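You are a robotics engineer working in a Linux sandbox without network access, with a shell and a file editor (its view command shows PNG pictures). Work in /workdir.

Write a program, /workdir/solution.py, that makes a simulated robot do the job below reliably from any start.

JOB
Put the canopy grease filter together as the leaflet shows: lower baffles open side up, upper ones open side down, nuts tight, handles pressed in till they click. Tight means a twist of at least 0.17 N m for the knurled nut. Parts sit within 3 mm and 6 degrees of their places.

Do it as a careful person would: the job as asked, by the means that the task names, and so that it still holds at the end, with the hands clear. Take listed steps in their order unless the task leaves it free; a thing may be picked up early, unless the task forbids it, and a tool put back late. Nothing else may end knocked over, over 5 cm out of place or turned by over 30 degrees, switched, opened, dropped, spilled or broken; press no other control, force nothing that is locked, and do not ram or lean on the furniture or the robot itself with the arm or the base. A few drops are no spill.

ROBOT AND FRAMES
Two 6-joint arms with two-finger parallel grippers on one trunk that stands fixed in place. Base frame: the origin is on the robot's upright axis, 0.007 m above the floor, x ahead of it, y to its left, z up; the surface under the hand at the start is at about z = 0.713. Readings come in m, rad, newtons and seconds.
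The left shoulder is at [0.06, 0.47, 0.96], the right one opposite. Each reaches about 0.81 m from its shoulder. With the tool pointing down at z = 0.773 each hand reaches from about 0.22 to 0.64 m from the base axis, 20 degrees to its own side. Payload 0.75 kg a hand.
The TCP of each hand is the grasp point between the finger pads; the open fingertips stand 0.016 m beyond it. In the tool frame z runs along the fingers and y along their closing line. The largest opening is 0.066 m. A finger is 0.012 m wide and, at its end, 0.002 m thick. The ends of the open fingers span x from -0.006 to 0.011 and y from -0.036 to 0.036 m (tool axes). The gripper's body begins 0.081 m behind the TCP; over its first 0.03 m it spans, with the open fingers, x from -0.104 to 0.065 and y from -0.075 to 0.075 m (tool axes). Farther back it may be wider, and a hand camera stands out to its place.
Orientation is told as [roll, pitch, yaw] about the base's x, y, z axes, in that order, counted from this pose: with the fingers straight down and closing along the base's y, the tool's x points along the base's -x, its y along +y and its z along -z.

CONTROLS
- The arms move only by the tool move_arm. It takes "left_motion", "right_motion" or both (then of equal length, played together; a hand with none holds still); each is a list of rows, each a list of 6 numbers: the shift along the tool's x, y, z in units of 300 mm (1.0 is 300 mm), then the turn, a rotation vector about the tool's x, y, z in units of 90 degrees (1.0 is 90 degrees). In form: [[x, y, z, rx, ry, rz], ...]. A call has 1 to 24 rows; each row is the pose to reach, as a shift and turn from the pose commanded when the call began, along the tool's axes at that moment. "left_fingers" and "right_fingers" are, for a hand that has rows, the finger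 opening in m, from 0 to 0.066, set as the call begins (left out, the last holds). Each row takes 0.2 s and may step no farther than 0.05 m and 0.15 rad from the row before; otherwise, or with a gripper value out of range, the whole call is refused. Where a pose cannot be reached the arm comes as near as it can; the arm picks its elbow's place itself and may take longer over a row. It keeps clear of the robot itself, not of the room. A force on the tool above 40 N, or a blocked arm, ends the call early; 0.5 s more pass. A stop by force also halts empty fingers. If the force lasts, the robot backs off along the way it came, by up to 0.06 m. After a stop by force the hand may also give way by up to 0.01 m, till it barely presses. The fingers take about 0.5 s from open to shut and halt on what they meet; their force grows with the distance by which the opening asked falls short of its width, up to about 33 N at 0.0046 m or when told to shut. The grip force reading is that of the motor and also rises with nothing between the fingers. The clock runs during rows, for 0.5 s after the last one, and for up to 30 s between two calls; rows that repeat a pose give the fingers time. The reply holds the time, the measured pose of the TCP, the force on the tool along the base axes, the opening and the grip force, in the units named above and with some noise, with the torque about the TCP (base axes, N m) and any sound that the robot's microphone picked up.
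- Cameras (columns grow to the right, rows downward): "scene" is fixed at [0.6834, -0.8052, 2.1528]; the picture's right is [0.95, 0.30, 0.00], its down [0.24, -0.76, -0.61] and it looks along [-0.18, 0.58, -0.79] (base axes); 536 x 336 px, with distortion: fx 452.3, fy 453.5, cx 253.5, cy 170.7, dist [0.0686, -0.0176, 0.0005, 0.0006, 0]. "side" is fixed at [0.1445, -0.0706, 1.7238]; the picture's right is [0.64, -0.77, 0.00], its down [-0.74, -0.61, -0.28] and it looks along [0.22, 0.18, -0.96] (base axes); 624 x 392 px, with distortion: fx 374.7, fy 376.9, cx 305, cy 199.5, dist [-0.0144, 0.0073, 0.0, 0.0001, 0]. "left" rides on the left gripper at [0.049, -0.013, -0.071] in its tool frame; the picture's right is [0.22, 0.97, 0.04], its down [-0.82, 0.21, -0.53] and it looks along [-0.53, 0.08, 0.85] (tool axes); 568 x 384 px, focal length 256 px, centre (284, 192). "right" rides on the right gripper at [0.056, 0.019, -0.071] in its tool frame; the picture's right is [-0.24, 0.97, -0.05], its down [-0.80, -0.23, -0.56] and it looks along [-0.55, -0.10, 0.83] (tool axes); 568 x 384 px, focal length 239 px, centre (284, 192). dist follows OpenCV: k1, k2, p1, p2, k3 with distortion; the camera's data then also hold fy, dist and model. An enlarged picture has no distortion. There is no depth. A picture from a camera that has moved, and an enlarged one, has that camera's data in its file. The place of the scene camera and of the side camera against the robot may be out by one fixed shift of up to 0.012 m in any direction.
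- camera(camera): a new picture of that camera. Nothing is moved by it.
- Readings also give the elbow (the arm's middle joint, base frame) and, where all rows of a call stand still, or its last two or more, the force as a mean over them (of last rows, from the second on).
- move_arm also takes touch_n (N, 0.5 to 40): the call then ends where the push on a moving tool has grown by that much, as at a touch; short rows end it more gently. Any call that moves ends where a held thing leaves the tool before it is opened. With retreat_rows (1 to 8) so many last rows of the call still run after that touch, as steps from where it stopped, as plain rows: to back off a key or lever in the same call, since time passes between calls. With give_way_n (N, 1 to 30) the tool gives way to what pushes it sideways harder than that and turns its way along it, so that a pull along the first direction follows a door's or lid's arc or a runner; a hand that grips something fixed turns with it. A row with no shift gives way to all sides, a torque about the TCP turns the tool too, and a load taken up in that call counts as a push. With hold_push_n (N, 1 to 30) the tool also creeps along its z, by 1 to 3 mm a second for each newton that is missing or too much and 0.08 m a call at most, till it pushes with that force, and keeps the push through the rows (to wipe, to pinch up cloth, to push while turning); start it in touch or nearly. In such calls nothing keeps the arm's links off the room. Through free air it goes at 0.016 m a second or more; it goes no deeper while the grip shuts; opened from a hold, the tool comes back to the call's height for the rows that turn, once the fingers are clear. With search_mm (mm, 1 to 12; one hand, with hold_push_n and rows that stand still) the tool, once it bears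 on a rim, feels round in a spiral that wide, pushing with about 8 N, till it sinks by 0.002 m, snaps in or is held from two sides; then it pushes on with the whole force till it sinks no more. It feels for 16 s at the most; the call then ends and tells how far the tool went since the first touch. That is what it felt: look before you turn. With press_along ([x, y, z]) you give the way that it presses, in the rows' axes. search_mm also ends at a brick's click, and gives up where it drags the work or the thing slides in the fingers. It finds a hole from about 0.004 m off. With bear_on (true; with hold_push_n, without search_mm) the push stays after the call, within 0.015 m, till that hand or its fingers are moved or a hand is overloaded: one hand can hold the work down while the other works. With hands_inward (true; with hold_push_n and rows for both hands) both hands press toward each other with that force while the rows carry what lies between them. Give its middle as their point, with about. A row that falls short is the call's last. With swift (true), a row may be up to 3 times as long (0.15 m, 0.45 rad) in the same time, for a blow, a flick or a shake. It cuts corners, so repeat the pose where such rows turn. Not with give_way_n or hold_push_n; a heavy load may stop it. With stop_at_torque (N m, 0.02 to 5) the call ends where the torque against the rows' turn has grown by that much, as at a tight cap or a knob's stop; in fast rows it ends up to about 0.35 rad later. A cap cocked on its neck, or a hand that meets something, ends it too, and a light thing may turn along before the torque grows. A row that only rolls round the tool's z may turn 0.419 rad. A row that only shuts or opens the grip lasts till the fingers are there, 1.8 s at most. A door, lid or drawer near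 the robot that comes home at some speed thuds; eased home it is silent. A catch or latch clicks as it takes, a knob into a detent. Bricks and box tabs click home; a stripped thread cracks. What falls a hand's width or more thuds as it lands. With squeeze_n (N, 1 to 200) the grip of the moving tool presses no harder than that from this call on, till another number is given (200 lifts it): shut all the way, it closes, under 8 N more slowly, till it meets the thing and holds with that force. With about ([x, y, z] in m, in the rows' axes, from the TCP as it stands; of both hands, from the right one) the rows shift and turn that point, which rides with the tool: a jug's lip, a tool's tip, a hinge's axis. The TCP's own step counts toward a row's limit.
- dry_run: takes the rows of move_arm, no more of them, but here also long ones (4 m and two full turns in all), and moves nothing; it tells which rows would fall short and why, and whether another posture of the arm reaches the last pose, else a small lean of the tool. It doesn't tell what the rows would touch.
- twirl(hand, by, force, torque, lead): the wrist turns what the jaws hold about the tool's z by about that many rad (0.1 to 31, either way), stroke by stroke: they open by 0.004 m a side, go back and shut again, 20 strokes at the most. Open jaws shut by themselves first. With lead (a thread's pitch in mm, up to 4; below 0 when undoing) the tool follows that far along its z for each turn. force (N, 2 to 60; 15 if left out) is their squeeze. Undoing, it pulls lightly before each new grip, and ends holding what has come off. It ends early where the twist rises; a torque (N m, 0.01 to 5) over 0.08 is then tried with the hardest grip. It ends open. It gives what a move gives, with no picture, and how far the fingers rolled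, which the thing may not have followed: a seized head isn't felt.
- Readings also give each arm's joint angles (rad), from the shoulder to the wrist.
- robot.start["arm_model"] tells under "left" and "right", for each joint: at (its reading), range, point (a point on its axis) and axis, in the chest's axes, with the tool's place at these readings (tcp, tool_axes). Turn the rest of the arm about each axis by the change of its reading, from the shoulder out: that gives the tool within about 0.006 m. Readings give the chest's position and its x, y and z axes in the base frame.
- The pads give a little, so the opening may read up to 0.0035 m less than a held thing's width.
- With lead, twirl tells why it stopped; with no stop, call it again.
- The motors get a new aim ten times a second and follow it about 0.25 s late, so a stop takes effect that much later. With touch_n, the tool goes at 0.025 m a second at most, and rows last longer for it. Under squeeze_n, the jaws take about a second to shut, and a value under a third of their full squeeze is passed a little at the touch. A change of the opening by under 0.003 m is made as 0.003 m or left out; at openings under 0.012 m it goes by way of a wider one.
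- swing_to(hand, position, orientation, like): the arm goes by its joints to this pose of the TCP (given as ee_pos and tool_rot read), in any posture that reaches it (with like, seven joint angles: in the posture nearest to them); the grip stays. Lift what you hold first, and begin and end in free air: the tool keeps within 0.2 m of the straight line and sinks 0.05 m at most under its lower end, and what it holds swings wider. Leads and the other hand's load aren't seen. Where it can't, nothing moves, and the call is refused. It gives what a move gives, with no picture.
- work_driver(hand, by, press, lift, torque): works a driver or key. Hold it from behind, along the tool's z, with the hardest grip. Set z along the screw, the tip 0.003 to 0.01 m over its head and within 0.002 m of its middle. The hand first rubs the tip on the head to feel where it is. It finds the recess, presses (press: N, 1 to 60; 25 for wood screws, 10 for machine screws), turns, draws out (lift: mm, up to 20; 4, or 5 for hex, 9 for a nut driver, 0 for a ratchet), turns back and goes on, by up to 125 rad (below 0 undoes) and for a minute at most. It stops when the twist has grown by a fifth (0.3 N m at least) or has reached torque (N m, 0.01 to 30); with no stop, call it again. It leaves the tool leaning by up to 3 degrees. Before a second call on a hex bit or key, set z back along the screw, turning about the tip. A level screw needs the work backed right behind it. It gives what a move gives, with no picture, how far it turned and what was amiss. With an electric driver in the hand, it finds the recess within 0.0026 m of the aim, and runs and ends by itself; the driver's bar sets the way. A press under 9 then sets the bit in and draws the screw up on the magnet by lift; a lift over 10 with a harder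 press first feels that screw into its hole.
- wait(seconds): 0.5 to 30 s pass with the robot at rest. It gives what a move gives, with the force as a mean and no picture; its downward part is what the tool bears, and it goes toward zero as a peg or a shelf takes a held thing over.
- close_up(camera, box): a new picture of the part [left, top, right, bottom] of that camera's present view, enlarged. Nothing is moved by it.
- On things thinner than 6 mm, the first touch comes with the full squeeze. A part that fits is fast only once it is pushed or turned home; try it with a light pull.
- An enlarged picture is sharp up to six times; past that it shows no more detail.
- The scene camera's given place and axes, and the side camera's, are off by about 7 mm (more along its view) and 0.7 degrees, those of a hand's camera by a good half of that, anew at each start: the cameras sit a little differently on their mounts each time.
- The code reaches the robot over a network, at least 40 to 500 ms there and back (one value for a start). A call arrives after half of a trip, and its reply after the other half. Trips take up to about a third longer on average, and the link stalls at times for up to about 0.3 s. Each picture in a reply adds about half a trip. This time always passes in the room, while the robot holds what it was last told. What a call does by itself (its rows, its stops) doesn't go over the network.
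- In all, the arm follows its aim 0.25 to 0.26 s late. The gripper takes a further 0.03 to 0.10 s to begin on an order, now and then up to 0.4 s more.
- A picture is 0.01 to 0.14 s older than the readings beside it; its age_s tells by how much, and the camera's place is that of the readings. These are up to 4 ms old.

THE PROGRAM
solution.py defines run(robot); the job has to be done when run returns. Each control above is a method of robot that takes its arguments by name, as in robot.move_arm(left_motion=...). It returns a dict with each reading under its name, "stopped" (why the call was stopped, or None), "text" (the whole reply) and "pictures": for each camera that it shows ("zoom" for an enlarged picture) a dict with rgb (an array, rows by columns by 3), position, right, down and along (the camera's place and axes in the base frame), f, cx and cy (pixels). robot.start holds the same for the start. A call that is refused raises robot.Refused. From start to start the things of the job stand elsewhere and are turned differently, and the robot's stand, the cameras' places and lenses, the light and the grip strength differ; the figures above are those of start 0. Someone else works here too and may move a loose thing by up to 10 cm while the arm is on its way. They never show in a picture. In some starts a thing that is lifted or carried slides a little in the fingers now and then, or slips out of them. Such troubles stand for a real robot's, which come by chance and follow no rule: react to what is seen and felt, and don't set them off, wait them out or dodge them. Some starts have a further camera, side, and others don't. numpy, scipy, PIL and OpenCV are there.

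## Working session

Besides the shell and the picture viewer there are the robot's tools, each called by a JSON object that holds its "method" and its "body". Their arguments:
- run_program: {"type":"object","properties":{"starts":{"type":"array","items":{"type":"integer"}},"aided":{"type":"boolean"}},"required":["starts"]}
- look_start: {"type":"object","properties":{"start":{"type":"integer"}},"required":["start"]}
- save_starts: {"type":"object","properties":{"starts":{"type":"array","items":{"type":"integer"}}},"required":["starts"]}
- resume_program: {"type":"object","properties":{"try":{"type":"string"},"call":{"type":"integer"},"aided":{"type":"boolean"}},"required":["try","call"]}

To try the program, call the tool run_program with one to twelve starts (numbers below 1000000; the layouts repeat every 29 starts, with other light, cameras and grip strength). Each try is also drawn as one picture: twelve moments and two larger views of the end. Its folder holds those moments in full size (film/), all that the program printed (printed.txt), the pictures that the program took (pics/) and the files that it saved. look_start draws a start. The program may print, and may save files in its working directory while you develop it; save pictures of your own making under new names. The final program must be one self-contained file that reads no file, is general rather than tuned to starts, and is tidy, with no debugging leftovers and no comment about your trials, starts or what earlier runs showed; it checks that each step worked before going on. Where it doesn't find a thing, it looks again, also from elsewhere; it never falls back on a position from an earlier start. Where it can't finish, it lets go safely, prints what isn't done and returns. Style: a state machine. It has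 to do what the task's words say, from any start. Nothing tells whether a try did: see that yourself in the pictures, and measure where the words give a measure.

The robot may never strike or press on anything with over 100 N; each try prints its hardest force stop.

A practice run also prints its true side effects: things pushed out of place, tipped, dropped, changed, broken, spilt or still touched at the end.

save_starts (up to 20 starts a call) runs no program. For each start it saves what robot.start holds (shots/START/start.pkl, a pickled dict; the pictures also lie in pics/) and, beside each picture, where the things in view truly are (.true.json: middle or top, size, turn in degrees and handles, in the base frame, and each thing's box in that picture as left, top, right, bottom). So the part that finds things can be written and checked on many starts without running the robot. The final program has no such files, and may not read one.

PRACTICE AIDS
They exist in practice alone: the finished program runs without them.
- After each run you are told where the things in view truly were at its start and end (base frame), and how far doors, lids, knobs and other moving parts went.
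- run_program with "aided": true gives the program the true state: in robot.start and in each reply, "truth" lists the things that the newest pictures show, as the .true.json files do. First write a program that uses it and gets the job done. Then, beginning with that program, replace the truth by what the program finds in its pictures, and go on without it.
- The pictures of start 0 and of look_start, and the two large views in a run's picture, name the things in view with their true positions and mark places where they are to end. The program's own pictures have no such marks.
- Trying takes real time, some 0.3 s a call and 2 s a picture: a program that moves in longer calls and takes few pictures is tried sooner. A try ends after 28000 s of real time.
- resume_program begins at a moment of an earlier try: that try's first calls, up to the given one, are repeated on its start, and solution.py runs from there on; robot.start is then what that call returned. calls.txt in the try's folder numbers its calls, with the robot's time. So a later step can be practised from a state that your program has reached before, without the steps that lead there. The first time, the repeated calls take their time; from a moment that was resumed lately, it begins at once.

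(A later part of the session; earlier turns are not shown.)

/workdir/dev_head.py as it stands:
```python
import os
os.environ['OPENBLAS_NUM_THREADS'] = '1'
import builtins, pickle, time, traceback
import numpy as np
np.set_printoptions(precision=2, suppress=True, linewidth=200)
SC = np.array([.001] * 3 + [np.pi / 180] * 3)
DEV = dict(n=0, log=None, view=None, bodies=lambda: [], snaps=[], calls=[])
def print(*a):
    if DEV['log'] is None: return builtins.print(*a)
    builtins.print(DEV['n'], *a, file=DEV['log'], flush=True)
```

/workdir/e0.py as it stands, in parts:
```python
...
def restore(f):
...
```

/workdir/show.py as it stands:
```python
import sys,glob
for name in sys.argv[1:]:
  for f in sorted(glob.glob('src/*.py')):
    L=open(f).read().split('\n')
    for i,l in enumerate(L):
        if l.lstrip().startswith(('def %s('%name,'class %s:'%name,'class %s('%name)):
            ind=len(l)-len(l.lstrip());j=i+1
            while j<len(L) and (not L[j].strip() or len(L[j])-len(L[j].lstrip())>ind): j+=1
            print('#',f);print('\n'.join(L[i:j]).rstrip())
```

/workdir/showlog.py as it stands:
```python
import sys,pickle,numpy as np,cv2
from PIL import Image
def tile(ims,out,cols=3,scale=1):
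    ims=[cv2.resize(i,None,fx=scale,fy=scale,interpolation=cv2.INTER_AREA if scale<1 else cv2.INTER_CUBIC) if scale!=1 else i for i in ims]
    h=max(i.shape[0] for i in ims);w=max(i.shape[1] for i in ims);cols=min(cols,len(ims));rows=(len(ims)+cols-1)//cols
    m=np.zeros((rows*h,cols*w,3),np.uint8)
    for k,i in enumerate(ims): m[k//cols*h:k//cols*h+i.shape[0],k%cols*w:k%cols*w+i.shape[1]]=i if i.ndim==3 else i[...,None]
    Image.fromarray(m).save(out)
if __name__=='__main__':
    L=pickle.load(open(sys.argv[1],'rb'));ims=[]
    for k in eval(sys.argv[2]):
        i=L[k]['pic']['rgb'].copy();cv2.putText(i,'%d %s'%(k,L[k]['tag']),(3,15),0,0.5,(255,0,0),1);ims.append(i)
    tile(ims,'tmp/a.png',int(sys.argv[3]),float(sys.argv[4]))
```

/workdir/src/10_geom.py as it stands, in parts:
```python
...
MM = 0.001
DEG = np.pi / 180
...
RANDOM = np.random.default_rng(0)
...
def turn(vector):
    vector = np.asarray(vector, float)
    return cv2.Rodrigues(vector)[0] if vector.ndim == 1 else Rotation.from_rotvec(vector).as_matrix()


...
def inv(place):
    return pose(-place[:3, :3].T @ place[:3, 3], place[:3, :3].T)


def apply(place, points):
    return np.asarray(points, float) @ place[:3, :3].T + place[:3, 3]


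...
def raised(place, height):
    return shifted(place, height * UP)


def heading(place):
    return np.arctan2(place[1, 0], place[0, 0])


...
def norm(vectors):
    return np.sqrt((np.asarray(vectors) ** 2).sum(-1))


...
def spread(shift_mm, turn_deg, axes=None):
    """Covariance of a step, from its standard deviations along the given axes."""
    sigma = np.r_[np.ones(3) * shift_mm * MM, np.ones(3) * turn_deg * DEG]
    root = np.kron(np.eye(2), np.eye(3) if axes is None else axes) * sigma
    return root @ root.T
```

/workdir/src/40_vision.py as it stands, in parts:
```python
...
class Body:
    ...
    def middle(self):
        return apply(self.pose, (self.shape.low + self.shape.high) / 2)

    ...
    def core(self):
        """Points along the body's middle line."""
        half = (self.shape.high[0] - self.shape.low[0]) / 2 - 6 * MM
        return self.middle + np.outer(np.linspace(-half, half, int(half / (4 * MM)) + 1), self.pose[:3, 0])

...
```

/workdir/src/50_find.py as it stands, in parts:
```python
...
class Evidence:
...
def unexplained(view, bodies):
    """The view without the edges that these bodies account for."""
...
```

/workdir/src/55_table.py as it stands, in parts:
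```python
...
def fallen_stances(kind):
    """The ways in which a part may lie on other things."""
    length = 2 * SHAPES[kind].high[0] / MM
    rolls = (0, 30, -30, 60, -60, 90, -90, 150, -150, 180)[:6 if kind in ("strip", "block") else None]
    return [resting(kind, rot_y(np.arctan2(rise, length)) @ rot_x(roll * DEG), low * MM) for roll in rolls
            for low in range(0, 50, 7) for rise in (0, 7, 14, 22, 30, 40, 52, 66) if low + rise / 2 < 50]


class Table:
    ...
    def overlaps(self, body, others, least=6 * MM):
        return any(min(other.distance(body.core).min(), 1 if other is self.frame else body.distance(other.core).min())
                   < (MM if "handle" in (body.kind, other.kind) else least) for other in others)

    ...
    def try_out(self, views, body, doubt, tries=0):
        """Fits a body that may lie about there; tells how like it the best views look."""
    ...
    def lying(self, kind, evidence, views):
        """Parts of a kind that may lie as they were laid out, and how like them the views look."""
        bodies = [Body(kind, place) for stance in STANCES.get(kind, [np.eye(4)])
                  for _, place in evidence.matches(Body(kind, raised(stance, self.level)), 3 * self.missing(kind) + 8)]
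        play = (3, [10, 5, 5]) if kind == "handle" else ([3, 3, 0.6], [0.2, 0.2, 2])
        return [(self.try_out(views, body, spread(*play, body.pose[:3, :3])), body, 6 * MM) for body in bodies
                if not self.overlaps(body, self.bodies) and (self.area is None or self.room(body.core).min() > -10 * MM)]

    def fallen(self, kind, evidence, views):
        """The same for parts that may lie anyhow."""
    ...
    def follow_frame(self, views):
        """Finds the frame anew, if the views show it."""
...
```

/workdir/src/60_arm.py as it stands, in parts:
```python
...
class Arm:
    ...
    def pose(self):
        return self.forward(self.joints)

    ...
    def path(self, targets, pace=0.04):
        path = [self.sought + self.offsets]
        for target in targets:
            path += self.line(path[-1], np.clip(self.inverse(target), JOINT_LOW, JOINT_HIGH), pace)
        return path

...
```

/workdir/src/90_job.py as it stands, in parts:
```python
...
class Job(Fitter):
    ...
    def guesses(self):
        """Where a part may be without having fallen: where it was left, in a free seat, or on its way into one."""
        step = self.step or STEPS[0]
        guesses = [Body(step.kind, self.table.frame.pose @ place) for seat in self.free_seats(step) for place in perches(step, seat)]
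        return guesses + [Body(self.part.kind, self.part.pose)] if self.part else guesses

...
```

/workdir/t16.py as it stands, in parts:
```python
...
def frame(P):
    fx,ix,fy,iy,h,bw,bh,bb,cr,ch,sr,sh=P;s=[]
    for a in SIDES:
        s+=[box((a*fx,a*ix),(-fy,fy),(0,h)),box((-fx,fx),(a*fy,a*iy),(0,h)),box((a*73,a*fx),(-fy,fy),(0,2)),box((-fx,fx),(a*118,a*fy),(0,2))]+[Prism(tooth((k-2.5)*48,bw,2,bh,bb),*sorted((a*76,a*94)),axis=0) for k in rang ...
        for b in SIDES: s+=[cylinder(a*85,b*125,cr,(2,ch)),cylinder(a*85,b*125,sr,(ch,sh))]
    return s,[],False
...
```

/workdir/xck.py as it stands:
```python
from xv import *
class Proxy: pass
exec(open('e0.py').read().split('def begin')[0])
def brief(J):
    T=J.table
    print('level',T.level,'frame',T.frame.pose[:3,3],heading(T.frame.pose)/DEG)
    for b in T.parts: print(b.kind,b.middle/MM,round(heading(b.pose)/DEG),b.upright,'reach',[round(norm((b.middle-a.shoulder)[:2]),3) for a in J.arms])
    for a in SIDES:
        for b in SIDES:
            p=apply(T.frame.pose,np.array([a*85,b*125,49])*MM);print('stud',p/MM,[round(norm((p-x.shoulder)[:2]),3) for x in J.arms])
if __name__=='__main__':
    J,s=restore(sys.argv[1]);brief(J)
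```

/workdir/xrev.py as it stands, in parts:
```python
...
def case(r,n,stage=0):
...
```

View /workdir/tmp/a.png

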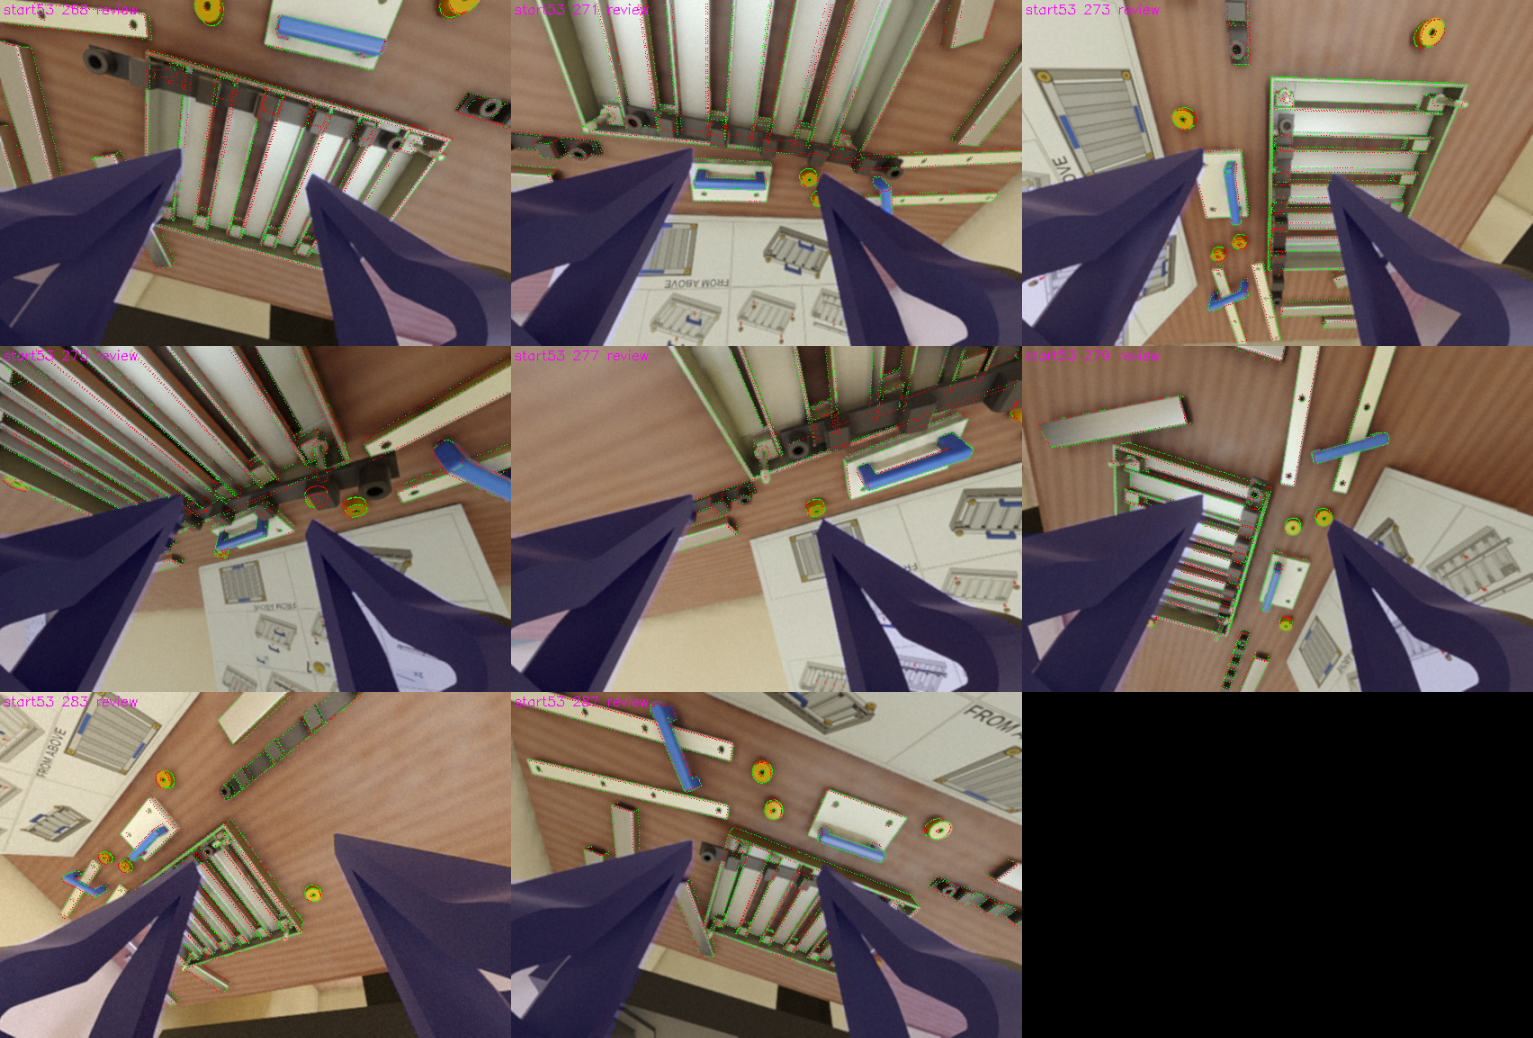

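```bash
cd /workdir && cat > /tmp/c1.py <<'E'
import sys;sys.path.insert(0,'.')
from xrev import *
J,vs,lo,hi=case('057_start53',266,0)
T=J.table;T.follow_frame(vs)
print(T.frame.pose[:3,3],heading(T.frame.pose)/DEG,lo,hi)
ev=Evidence([unexplained(v,T.bodies) for v in vs],lo,hi,T.level)
kind='comb'
t=time.time()
matches = [match for stance in fallen_stances(kind) for match in ev.matches(Body(kind, raised(stance, T.level)), 2)]
print(time.time()-t)
bodies=[]
for merit, place in sorted(matches, key=lambda match: -match[0])[:40]:
    b=Body(kind,place);p0=apply(inv(T.frame.pose),b.core[[0,-1]])/MM
    s=T.try_out(vs,b,spread(3,[10,5,5],b.pose[:3,:3]))
    builtins.print(round(merit,2),p0.round().ravel(),place[2,1].round(2),'->',round(s,2),(apply(inv(T.frame.pose),b.core[[0,-1]])/MM).round().ravel(),b.pose[2,1].round(2),T.overlaps(b,T.assembly,MM))
E
python /tmp/c1.py; python show.py perches Body resting
```

```text
follow 0.55 [-1.02  1.15 -0.84 -0.23 -0.17  0.01]
[0.42 0.2  0.72] -1.2512827451914044 [ 0.38 -0.06] [0.63 0.44]
14.252370119094849
0.43 [   3.   64.   61. -259.   57.   61.] -0.87 -> 0.27 [   2.   65.   60. -259.   58.   55.] -0.93 False
0.42 [-251.   57.   61.   10.   64.   61.] 0.87 -> 0.28 [-253.   62.   58.    9.   64.   59.] 0.93 False
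0.4 [  -5.   70.   58. -267.   65.   58.] 0.0 -> 0.3 [  -5.   64.   57. -267.   66.   57.] -0.13 False
0.4 [  -1.   50.   61. -263.   46.   61.] -0.87 -> 0.23 [  -2.   48.   61. -264.   48.   61.] -0.72 False
0.4 [-256.   54.   54.    6.   61.   54.] 0.87 -> 0.3 [-257.   59.   53.    5.   61.   55.] 0.93 False
0.39 [  -4.   61.   54. -266.   54.   54.] -0.87 -> 0.28 [  -4.   61.   55. -266.   57.   53.] -0.94 False
0.39 [-253.   46.   61.    9.   50.   61.] 0.87 -> 0.25 [-254.   46.   60.    8.   48.   61.] 0.72 False
0.37 [ -12.   64.   44. -274.   59.   44.] 0.0 -> 0.26 [ -12.   61.   43. -274.   62.   45.] -0.01 False
0.36 [   0.   47.   40. -262.   43.   40.] -0.87 -> 0.21 [  -1.   47.   38. -263.   44.   39.] -0.97 False
0.36 [  -7.   76.   64. -268.   57.   51.] 0.0 -> 0.22 [  -8.   78.   69. -268.   56.   49.] -0.07 False
0.35 [-251.   43.   40.   11.   47.   40.] 0.87 -> 0.18 [-251.   47.   42.   11.   46.   39.] 0.91 False
0.35 [  -3.   69.   51. -264.   58.   44.] 0.0 -> 0.27 [  -4.   68.   51. -266.   64.   44.] 0.08 False
0.35 [  10.   69.   58. -251.   56.   51.] 0.0 -> 0.35 [  11.   64.   58. -251.   62.   53.] -0.13 False
0.33 [ -17.   81.   67. -278.   63.   53.] 0.5 -> 0.24 [ -17.   83.   69. -278.   67.   52.] 0.54 False
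0.33 [ -12.   82.   67. -272.   56.   46.] 0.5 -> 0.26 [ -12.   84.   69. -271.   59.   44.] 0.54 False
0.33 [-273.   51.   58.  -11.   51.   51.] 0.0 -> 0.22 [-272.   49.   54.  -10.   49.   53.] 0.19 False
0.33 [ -16.   60.   54. -278.   54.   54.] -0.5 -> 0.27 [ -15.   64.   57. -277.   59.   49.] -0.16 False
0.32 [   0.   38.   47. -261.   32.   47.] -0.87 -> 0.26 [  -0.   40.   46. -262.   34.   45.] -0.93 False
0.32 [-281.   54.   54.  -19.   60.   54.] 0.5 -> 0.25 [-282.   58.   51.  -20.   61.   58.] 0.33 False
0.32 [  -8.   76.   61. -270.   72.   61.] 0.5 -> 0.2 [  -9.   74.   59. -271.   77.   63.] 0.51 False
0.32 [  -5.   76.   65. -265.   51.   44.] 0.0 -> 0.25 [  -5.   78.   69. -264.   49.   42.] -0.09 False
0.32 [  -8.   62.   51. -270.   57.   51.] 0.0 -> 0.32 [  -7.   57.   51. -269.   61.   54.] -0.2 False
0.32 [-235.   41.   54.   27.   47.   54.] 0.87 -> 0.25 [-235.   41.   50.   27.   48.   56.] 0.92 False
0.32 [-273.   72.   61.  -11.   76.   61.] -0.5 -> 0.15 [-273.   73.   59.  -11.   78.   63.] -0.53 False
0.32 [-245.   32.   47.   17.   39.   47.] 0.87 -> 0.25 [-244.   37.   46.   18.   40.   47.] 0.93 False
0.32 [-274.   56.   47.  -12.   63.   47.] -0.5 -> 0.23 [-273.   57.   43.  -11.   64.   48.] -0.47 False
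0.32 [  -4.   52.   47. -266.   46.   47.] -0.87 -> 0.3 [  -5.   52.   49. -267.   46.   46.] -0.78 False
0.31 [-269.   70.   60.   -8.   70.   54.] -0.5 -> 0.24 [-271.   70.   56.   -9.   70.   55.] -0.5 False
0.31 [ -11.   62.   47. -272.   57.   47.] 0.5 -> 0.29 [ -10.   63.   48. -272.   58.   45.] 0.47 False
0.31 [-262.   54.   58.    0.   59.   58.] 0.0 -> 0.3 [-261.   55.   56.    1.   62.   64.] 0.08 False
0.31 [  10.   77.   60. -252.   64.   54.] 0.5 -> 0.18 [  10.   78.   63. -251.   67.   52.] 0.52 False
0.31 [-256.   46.   47.    6.   52.   47.] 0.87 -> 0.29 [-256.   47.   45.    6.   51.   49.] 0.78 False
0.31 [  39.   47.   54. -223.   41.   54.] -0.87 -> 0.24 [  38.   48.   56. -224.   45.   54.] -0.92 False
0.31 [ -11.   69.   53. -273.   57.   47.] 0.5 -> 0.23 [ -10.   70.   55. -272.   56.   41.] 0.49 False
0.31 [  -4.   65.   64. -265.   46.   51.] 0.0 -> 0.28 [  -4.   64.   64. -265.   46.   48.] 0.04 False
0.31 [-280.   51.   40.  -18.   56.   40.] -0.5 -> 0.28 [-279.   51.   37.  -17.   56.   39.] -0.44 False
0.31 [   8.   76.   60. -253.   57.   46.] 0.5 -> 0.2 [   8.   77.   62. -253.   58.   42.] 0.51 False
0.31 [ -15.   56.   40. -277.   51.   40.] 0.5 -> 0.27 [ -14.   56.   40. -276.   51.   37.] 0.44 False
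0.31 [   0.   66.   57. -261.   59.   44.] 0.0 -> 0.34 [   2.   64.   58. -260.   60.   49.] -0.13 False
0.3 [  -6.   68.   50. -267.   52.   37.] 0.0 -> 0.22 [  -7.   69.   52. -268.   54.   33.] 0.08 False
# src/75_plan.py
def perches(step, seat):
    """The ways in which a part may lie over its seat: in it, with an end on the frame's wall, or held up by its guides."""
    length = 2 * SHAPES[step.kind].high[0]
    if step.kind == "baffle":
        rise = WALL * MM - apply(seat, SHAPES["baffle"].corners)[:, 2].min()
        ways = [(0, 0, 0)] + [(side * shift * MM, *(0, rise)[::side]) for side in SIDES for shift in range(2, 22, 3)]
    elif step.kind == "nut":
        ways = [(0, height, height) for height in np.linspace(0, step.entry, 4)]
    else:
        heights = np.linspace(0, step.entry, int(step.entry / (6 * MM)) + 2)
        ways = [(0, *ends) for ends in itertools.product(heights, heights)]
    return [stepped(seat, np.r_[shift * seat[:3, 0] + (a + b) / 2 * UP, cross(seat[:3, 0], UP) * (b - a) / (length - abs(shift))])
            for shift, a, b in ways]
# src/40_vision.py
class Body:
    def __init__(self, kind, place, shape=None):
        self.kind, self.shape, self.pose = kind, shape or SHAPES[kind], place
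        self.riders, self.reliefs, self.clicked = {}, {}, False

    def move_to(self, place):
        self.pose = place
        for rider, seat in self.riders.items():
            rider.pose = place @ seat

    @property
    def middle(self):
        return apply(self.pose, (self.shape.low + self.shape.high) / 2)

    @property
    def core(self):
        """Points along the body's middle line."""
        half = (self.shape.high[0] - self.shape.low[0]) / 2 - 6 * MM
        return self.middle + np.outer(np.linspace(-half, half, int(half / (4 * MM)) + 1), self.pose[:3, 0])

    @property
    def corners(self):
        return apply(self.pose, self.shape.corners)

    @property
    def skin(self):
        """Points along the long edges of the box round the body."""
        return np.concatenate(np.linspace(self.corners[:4], self.corners[4:], len(self.core) + 1))

    @property
    def bottom(self):
        return apply(self.pose, self.shape.start)[:, 2].min()

    @property
    def upright(self):
        return self.pose[2, 2] > 0.7

    def top_near(self, point):
        skin = self.skin
        apart = np.abs((skin - point) @ self.pose[:3, 0])
        return skin[apart < apart.min() + 10 * MM, 2].max()

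    def distance(self, points):
        return self.shape.distance(apply(inv(self.pose), points))
# src/40_vision.py
def resting(kind, rotation, height=0.0):
    """The pose of a part that lies so turned over the origin, with its lowest point at this height."""
    body = Body(kind, pose(rotation=rotation))
    return shifted(body.pose, -np.r_[body.middle[:2], body.bottom - height])
```

```bash
cd /workdir && python show.py hunt locate Outline agreement Unknown View
```

```text
# src/40_vision.py
def hunt(views, bodies, unknown, others=(), tries=1500):
    """Coarse search over all that the unknown may be off by; returns the best few steps."""
    others = list(dict.fromkeys([*bodies, *others]))
    random = np.random.default_rng(0)
    outlines = [o for o in (Outline(v, b, others, 6.0) for v in views for b in bodies) if len(o)]
    if not outlines:
        return [np.zeros(6)]
    stride = sum(map(len, outlines)) // 160 + 1
    terms = []
    for outline in outlines:
        view, points = outline.view, apply(outline.body.pose, outline.local[::stride])
        sector = np.round(np.arctan2(*outline.across[::stride].T[::-1]) * 8 / np.pi).astype(int) % 8
        slopes = [unknown.slopes(outline, np.c_[np.tile(axis, (len(points), 1)), cross(points, axis)])
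                  for axis in view.pose[:3, :3].T]
        terms.append((view, sector, apply(inv(view.pose), points).T.astype(np.float32), np.float32(slopes)))

    def score(steps, blur):
        total = 0
        for view, sector, local, slopes in terms:
            x, y, z = local[:, :, None] + slopes @ steps.T.astype(np.float32)
            scale = np.float32(view.focal / 2) / np.maximum(z, np.float32(0.005))
            distances = edge_distances(view)
            column = (x * scale + np.float32(view.centre[0] / 2 + 0.25)).astype(np.int32)
            row = (y * scale + np.float32(view.centre[1] / 2 + 0.25)).astype(np.int32)
            inside = (column >= 0) & (column < distances.shape[2] - 1) & (row >= 0) & (row < distances.shape[1] - 1)
            column, row = column * inside, row * inside
            inside &= view.free[2 * row, 2 * column] > 0
            near = 1 / (1 + (distances[sector[:, None], row, column] / np.float32(blur)) ** 2)
            total = total + np.where(inside, near, np.float32(0.4)).sum(0)
        return total

    root = np.linalg.cholesky(unknown.prior)
    motion = np.concatenate([(v.focal * (s[:2] - s[2] * (p[:2] / p[2])[..., None]) / p[2][:, None]).reshape(-1, 6)
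                             for v, _, p, s in terms]) @ root
    sway, axes = np.linalg.eigh(2 * motion.T @ motion / len(motion))
    sway = np.sqrt(np.maximum(sway, 1e-9))
    draws = random.normal(size=(tries, 6)) * 1.2
    draws[0] = 0
    blur = max(sway.max() / 4, 3.0)
    while True:
        merit = score(draws @ axes.T @ root.T, blur) - 0.5 * (draws ** 2).sum(1)
        best = []
        for _ in range(12):
            best.append(draws[merit.argmax()])
            merit[norm((draws - best[-1]) * sway) < max(blur, 4)] -= 1000
        if blur < 1.6:
            return [root @ axes @ draw for draw in best[:3]]
        draws = np.repeat(best, 40, 0) + random.normal(size=(480, 6)) * np.minimum(0.5, 0.6 * blur / sway)
        draws[::40] = best
        blur *= 0.75
# src/40_vision.py
def locate(views, bodies, unknown, others=(), tries=1500, keep=2):
    """Coarse search and fit in one; returns the agreement and the number of points behind it."""
    poses, pivot = [m.pose for m in unknown.members], unknown.pivot
    results = []
    for step in hunt(views, bodies, unknown, others, tries)[:keep]:
        for member, place in zip(unknown.members, poses):
            member.pose = place
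        unknown.pivot, unknown.total = pivot, np.zeros(6)
        unknown.move(step)
        fit(views, bodies, [unknown], others, (2.5, 1.2), 7.0)
        share = agreement(views, bodies, others)[0]
        results.append((share, [m.pose for m in unknown.members], unknown.pivot, unknown.total))
        if share > 0.7:
            break
    _, poses, unknown.pivot, unknown.total = max(results, key=lambda result: result[0])
    for member, place in zip(unknown.members, poses):
        member.pose = place
    fit(views, bodies, [unknown], others, (0.8,))
    return agreement(views, bodies, others)
# src/40_vision.py
class Outline:
    """Points on the edges of a body that a view should show, and what it shows near them."""

    def __init__(self, view, body, others=(), gap=4.0, margin=3):
        self.view, self.body = view, body
        shape = body.shape
        eye = apply(inv(body.pose), view.pose[:3, 3])
        sight = eye - shape.points
        first = np.einsum("ij,ij->i", sight, shape.first) > 0
        second = np.einsum("ij,ij->i", sight, shape.second) > 0
        index = np.flatnonzero(np.where(shape.smooth, first ^ second, first | second))
        pixels = view.project(apply(body.pose, shape.points[index]))
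        shown = view.shows(pixels, margin)
        index, pixels = index[shown], pixels[shown]
        run = view.project(apply(body.pose, shape.points[index] + 1.5 * MM * shape.along[index])) - pixels
        kept = np.flatnonzero(np.diff(np.cumsum(np.minimum(norm(run), gap)) // gap, prepend=0) > 0)
        kept = kept[~shape.hides(shape.points[index[kept]], eye)]
        for other in others:
            if other is not body and len(kept):
                back = inv(other.pose)
                points = apply(back @ body.pose, shape.points[index[kept]])
                kept = kept[~other.shape.hides(points, apply(back, view.pose[:3, 3]))]
        self.index, self.pixels = index[kept], pixels[kept]
        self.local = shape.points[self.index]
        self.run = unit(run[kept])
        self.across = self.run[:, ::-1] * [1, -1]
        self.rim = (first ^ second)[self.index]

    def __len__(self):
        return len(self.index)

    def search(self, reach):
        """Finds the contrast steps within so many pixels across each point."""
        steps = np.arange(-reach - 2, reach + 3.0)
        line = self.pixels[:, None] + steps[:, None] * self.across[:, None]
        profile = sum(self.view.sample(line + k * self.run[:, None]) for k in (-1.5, 0, 1.5)) / 3
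        change = profile[:, 2:] - profile[:, :-2]
        grey = change.mean(2, keepdims=True)
        contrast = np.sqrt(grey[..., 0] ** 2 + 2 * ((change - grey) ** 2).sum(2))
        before, here, after = contrast[:, :-2], contrast[:, 1:-1], contrast[:, 2:]
        peak = (here > before) & (here >= after)
        self.found = steps[2:-2] + np.where(peak, 0.5 * (after - before) / (2 * here - before - after + 1e-9), 0)
        self.strength = peak * np.clip((here - 0.02) / (here + 0.06), 0, 1)
        return self

    def residuals(self, sigma):
        """Weights, distances to the edges found, and their slopes for a step about the base's origin."""
        points = apply(self.body.pose, self.local)
        moved = ((self.view.project(points) - self.pixels) * self.across).sum(1)
        distance = self.found - moved[:, None]
        vote = self.strength * np.exp(-0.5 * (distance / sigma) ** 2)
        total = vote.sum(1)
        slope = self.view.gradient(points, self.across)
        return total / (total + 0.25), (vote * distance).sum(1) / (total + 1e-9), np.c_[slope, cross(points, slope)]

    def support(self, sigma=1.0):
        """For each point, how well the picture bears it out (0 to 1)."""
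        if not len(self):
            return np.zeros(0)
        self.search(int(2 * sigma) + 1)
        return (np.minimum(2 * self.strength, 1) * np.exp(-0.5 * (self.found / sigma) ** 2)).max(1)
# src/40_vision.py
def agreement(views, bodies, others=(), sigma=1.0):
    """Share of the bodies' edges that the views bear out, and the number of points tried."""
    others = list(dict.fromkeys([*bodies, *others]))
    support = np.concatenate([Outline(v, b, others).support(sigma) for v in views for b in bodies])
    return support.sum() / (len(support) + 3), len(support)
# src/40_vision.py
class Unknown:
    """Views or bodies that may be off by one common step about a pivot."""

    def __init__(self, members, covariance, pivot=None):
        self.members = members if isinstance(members, list) else [members]
        self.pivot = np.array(self.members[0].pose[:3, 3] if pivot is None else pivot)
        self.prior = self.covariance = covariance
        self.total = np.zeros(6)

    def move(self, step):
        motion = stepped(pose(self.pivot), step) @ pose(-self.pivot)
        for member in self.members:
            member.pose = motion @ member.pose
        self.pivot = self.pivot + step[:3]
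        self.total = self.total + step

    def slopes(self, outline, slopes):
        sign = (outline.body in self.members) - (outline.view in self.members)
        return sign * slopes @ lever(-self.pivot)
# src/40_vision.py
class View:
    """A picture without distortion and the pose of the camera that took it."""

    def __init__(self, picture, place=None):
        self.rgb = np.ascontiguousarray(picture["rgb"])
        self.focal = picture["f"]
        self.centre = np.array([picture["cx"], picture["cy"]]) - 0.5
        self.size = np.array(self.rgb.shape[1::-1])
        self.pose = camera_pose(picture) if place is None else place
        self.free = np.ones(self.rgb.shape[:2], np.uint8)
        self.tone = np.log(cv2.GaussianBlur(self.rgb.astype(np.float32), (0, 0), 0.6) + 25)
        self.edges = self.distances = self.blue = self.yellow = None

    def project(self, points):
        local = (points - self.pose[:3, 3]) @ self.pose[:3, :3]
        return self.centre + self.focal * local[..., :2] / np.maximum(local[..., 2:], 0.005)

    def rays(self, pixels):
        local = (np.asarray(pixels) - self.centre) / self.focal
        return local @ self.pose[:3, :2].T + self.pose[:3, 2]

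    def on_level(self, pixels, height):
        rays = self.rays(pixels)
        return self.pose[:3, 3] + rays * (height - self.pose[2, 3]) / np.minimum(rays[..., 2:], -1e-3)

    def shows(self, pixels, margin=3):
        inside = ((pixels >= margin) & (pixels <= self.size - 1 - margin)).all(-1)
        column, row = np.clip(pixels[inside], 0, self.size - 1).astype(int).T
        inside[inside] = self.free[row, column] > 0
        return inside

    def sample(self, pixels, image=None):
        pixels = pixels.astype(np.float32)
        return cv2.remap(self.tone if image is None else image, pixels[..., 0], pixels[..., 1],
                         cv2.INTER_LINEAR, borderMode=cv2.BORDER_REPLICATE)

    def gradient(self, points, directions):
        """How far each point's picture moves along a direction, per metre that it is shifted."""
        local = (points - self.pose[:3, 3]) @ self.pose[:3, :3]
        slope = np.c_[directions, -(directions * local[:, :2]).sum(1) / local[:, 2]]
        return (slope * self.focal / local[:, 2:]) @ self.pose[:3, :3].T
```

```bash
cd /workdir && cat > /tmp/c2.py <<'E'
import sys;sys.path.insert(0,'.')
from xrev import *
J,vs,lo,hi=case('057_start53',266,0)
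T=J.table;T.follow_frame(vs)
base=J.part.pose.copy()
print((apply(inv(T.frame.pose),J.part.core[[0,-1]])/MM).round())
t=time.time()
for s in range(-72,73,12):
  for dz in (0,-12):
    b=Body('comb',raised(base@pose([s*MM,0,0]),dz*MM))
    sh=T.try_out(vs,b,spread([6,6,5],[10,2,2],b.pose[:3,:3]),3000)
    builtins.print(s,dz,round(sh,2),(apply(inv(T.frame.pose),b.core[[0,-1]])/MM).round().ravel(),b.pose[2,1].round(2),T.overlaps(b,T.assembly,MM))
print(time.time()-t)
E
python /tmp/c2.py
```

```text
follow 0.55 [-1.02  1.15 -0.84 -0.23 -0.17  0.01]
[[  86.  128.   54.]
 [  85. -132.   27.]]
-72 0 0.61 [ 87. 205.  73.  84. -54.  31.] -0.01 False
-72 -12 0.49 [ 89. 206.  62.  83. -54.  35.] -0.01 False
-60 0 0.6 [ 87. 205.  73.  83. -54.  32.] -0.01 False
-60 -12 0.39 [ 85. 192.  46.  86. -68.  19.] 0.16 True
-48 0 0.77 [  86.  157.   66.   83. -101.   24.] -0.0 False
-48 -12 0.77 [  86.  157.   66.   83. -101.   24.] -0.0 False
-36 0 0.77 [  86.  157.   66.   83. -101.   24.] -0.0 False
-36 -12 0.77 [  86.  157.   66.   83. -101.   24.] -0.0 False
-24 0 0.77 [  86.  157.   66.   83. -101.   24.] -0.01 False
-24 -12 0.77 [  86.  157.   66.   83. -101.   24.] -0.0 False
-12 0 0.77 [  86.  157.   66.   83. -101.   24.] -0.0 False
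-12 -12 0.77 [  86.  157.   66.   83. -101.   24.] -0.0 False
0 0 0.64 [  86.  110.   58.   82. -149.   16.] -0.02 True
0 -12 0.54 [  86.  111.   57.   88. -146.   10.] 0.01 True
12 0 0.63 [  86.  110.   57.   82. -149.   17.] -0.01 True
12 -12 0.64 [  86.  110.   58.   83. -149.   16.] -0.01 True
24 0 0.64 [  86.  110.   58.   82. -149.   16.] -0.01 True
24 -12 0.64 [  86.  110.   58.   83. -149.   16.] -0.01 True
36 0 0.64 [  86.  110.   58.   82. -149.   16.] -0.01 True
36 -12 0.38 [  88.   94.   41.   86. -166.   14.] 0.34 True
48 0 0.4 [  85.   80.   52.   89. -178.    3.] 0.04 True
48 -12 0.39 [  88.   85.   46.   87. -172.   -1.] -0.01 True
60 0 0.51 [  85.   62.   51.   81. -196.    8.] -0.01 True
60 -12 0.51 [  85.   62.   51.   84. -195.    5.] -0.01 True
72 0 0.49 [  84.   62.   51.   86. -196.    6.] 0.0 True
72 -12 0.51 [  85.   62.   51.   84. -196.    5.] -0.01 True
1.5110931396484375
```

```bash
cd /workdir && cat > /tmp/c3.py <<'E'
import sys;sys.path.insert(0,'.')
from xrev import *
import xv
xv.print=lambda *a,**k:None
def strayed(self, views, guess):
    found = []
    for step in RANDOM.normal(size=(100, 6)) * [35 * MM, 12 * MM, 0, 0, 4 * DEG, 4 * DEG]:
        body = Body(guess.kind, guess.pose @ pose(step[:3], turn(step[3:])))
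        body.pose = raised(body.pose, self.level + RANDOM.uniform(5, 50) * MM - body.middle[2])
        found.append((self.try_out(views, body, spread([6, 6, 5], [10, 2, 2], body.pose[:3, :3]), 3000), body, MM))
    return [item for item in found if item[1].bottom > self.level - 6 * MM and not self.overlaps(item[1], self.assembly, MM)]
for pat in sys.argv[1:]:
  for d in sorted(glob.glob('runs/'+pat+'*')):
    r=d.split('/')[1]
    ns=[int(l.split()[0]) for l in open(d+'/log.txt') if ' review 0.05' in l]
    cks=sorted(int(f.split('/')[-1][:-4]) for f in glob.glob(d+'/ck/*.pkl'))
    for m in ns:
        n=max(c for c in cks if c<m)
        try:
            J,s=restore(f'{d}/ck/{n}.pkl')
            if s.__name__!='review' or J.part.kind not in('comb','strip','baffle') or not J.setbacks: continue
            J,vs,lo,hi=case(r,n,0)
        except Exception as e: builtins.print(r,n,'err',e);continue
        T=J.table;T.follow_frame(vs);k=J.part.kind
        ev=Evidence([unexplained(v,T.bodies) for v in vs],lo,hi,T.level)
        g=[(T.try_out(vs, b, spread([0.7, 0.4, 1], [0.5, 0.7, 0.15], b.pose[:3, :3])), b, MM) for b in J.guesses() if b.kind==k]
        out=[];t=time.time();S=strayed(T,vs,J.part);t=time.time()-t
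        for F in (g,T.lying(k,ev,vs),T.fallen(k,ev,vs),S):
            F=[f for f in F if not T.overlaps(f[1],T.parts,f[2])]
            out.append(max(F,key=lambda f:f[0]) if F else (0,J.part))
        best=max(out[:3],key=lambda f:f[0])
        builtins.print(r,n,k,*['%.2f'%o[0] for o in out],'apart %.0f'%(norm(best[1].middle-out[3][1].middle)/MM),'%.0fs'%t,flush=True)
E
(timeout 560 python /tmp/c3.py 057 055 > /tmp/c3a.txt 2>&1 &) ; timeout 560 python /tmp/c3.py 054 051 > /tmp/c3b.txt 2>&1; sleep 5; cat /tmp/c3a.txt /tmp/c3b.txt
```

```text
057_start47 192 baffle 0.74 0.74 0.70 0.73 apart 1 4s
057_start50 431 baffle 0.61 0.25 0.78 0.81 apart 0 5s
057_start50 479 baffle 0.83 0.49 0.47 0.00 apart 1 4s
057_start50 531 baffle 0.86 0.15 0.60 0.47 apart 33 5s
057_start51 127 baffle 0.40 0.00 0.82 0.85 apart 0 4s
057_start52 370 baffle 0.67 0.84 0.85 0.88 apart 0 4s
057_start52 446 baffle 0.78 0.83 0.78 0.82 apart 1 4s
057_start53 266 comb 0.43 0.00 0.32 0.77 apart 32 6s
057_start53 397 comb 0.59 0.72 0.69 0.72 apart 0 5s
057_start53 453 comb 0.38 0.81 0.78 0.81 apart 0 6s
057_start53 505 baffle 0.18 0.85 0.84 0.87 apart 0 4s
057_start54 251 comb 0.52 0.80 0.77 0.80 apart 0 6s
057_start55 317 comb 0.10 0.81 0.79 0.39 apart 27 6s
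057_start57 324 comb 0.52 0.00 0.76 0.80 apart 0 8s
057_start57 429 comb 0.56 0.00 0.80 0.83 apart 0 7s
055_start161 336 comb 0.44 0.00 0.81 0.44 apart 67 6s
055_start161 598 strip 0.89 0.47 0.00 0.18 apart 56 6s
055_start20 244 baffle 0.85 0.85 0.83 0.86 apart 0 5s
055_start21 387 baffle 0.54 0.56 0.77 0.80 apart 0 6s
055_start23 331 baffle 0.66 0.88 0.90 0.93 apart 0 4s
055_start23 365 baffle 0.85 0.91 0.87 0.90 apart 0 5s
055_start24 428 baffle 0.36 0.81 0.78 0.81 apart 1 5s
055_start25 99 baffle 0.41 0.00 0.80 0.82 apart 0 5s
054_start152 181 baffle 0.73 0.00 0.36 0.57 apart 11 4s
054_start152 336 comb 0.45 0.77 0.75 0.79 apart 1 5s
054_start152 609 strip 0.86 0.39 0.60 0.31 apart 14 5s
054_start154 103 baffle 0.34 0.82 0.83 0.86 apart 0 4s
054_start154 492 baffle 0.54 0.90 0.90 0.73 apart 13 5s
054_start154 513 baffle 0.68 0.90 0.87 0.68 apart 13 5s
054_start154 534 baffle 0.66 0.89 0.86 0.89 apart 0 4s
054_start155 129 baffle 0.79 0.79 0.79 0.82 apart 0 4s
054_start155 480 baffle 0.83 0.00 0.41 0.38 apart 76 5s
054_start155 537 baffle 0.81 0.00 0.36 0.33 apart 32 5s
054_start155 634 strip 0.90 0.20 0.30 0.41 apart 15 5s
054_start157 401 baffle 0.55 0.90 0.87 0.28 apart 112 4s
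054_start157 492 strip 0.85 0.08 0.30 0.26 apart 56 6s
054_start157 519 strip 0.35 0.78 0.78 0.82 apart 0 5s
054_start157 655 strip 0.56 0.82 0.82 0.85 apart 0 5s
054_start162 144 baffle 0.01 0.80 0.74 0.29 apart 132 6s
054_start162 500 strip 0.79 0.30 0.48 0.37 apart 14 7s
054_start163 383 comb 0.77 0.78 0.75 0.78 apart 0 6s
054_start164 348 baffle 0.83 0.19 0.24 0.24 apart 47 5s
051_start145 184 baffle 0.69 0.75 0.72 0.74 apart 1 5s
051_start145 268 comb 0.56 0.89 0.86 0.90 apart 0 6s
051_start145 453 baffle 0.84 0.36 0.60 0.00 apart 1 6s
051_start146 161 baffle 0.38 0.46 0.77 0.53 apart 125 6s
051_start146 212 baffle 0.83 0.85 0.81 0.84 apart 1 6s
051_start146 304 baffle 0.08 0.65 0.64 0.65 apart 2 5s
051_start146 472 comb 0.40 0.79 0.76 0.79 apart 0 6s
051_start149 88 baffle 0.36 0.85 0.82 0.85 apart 1 5s
```

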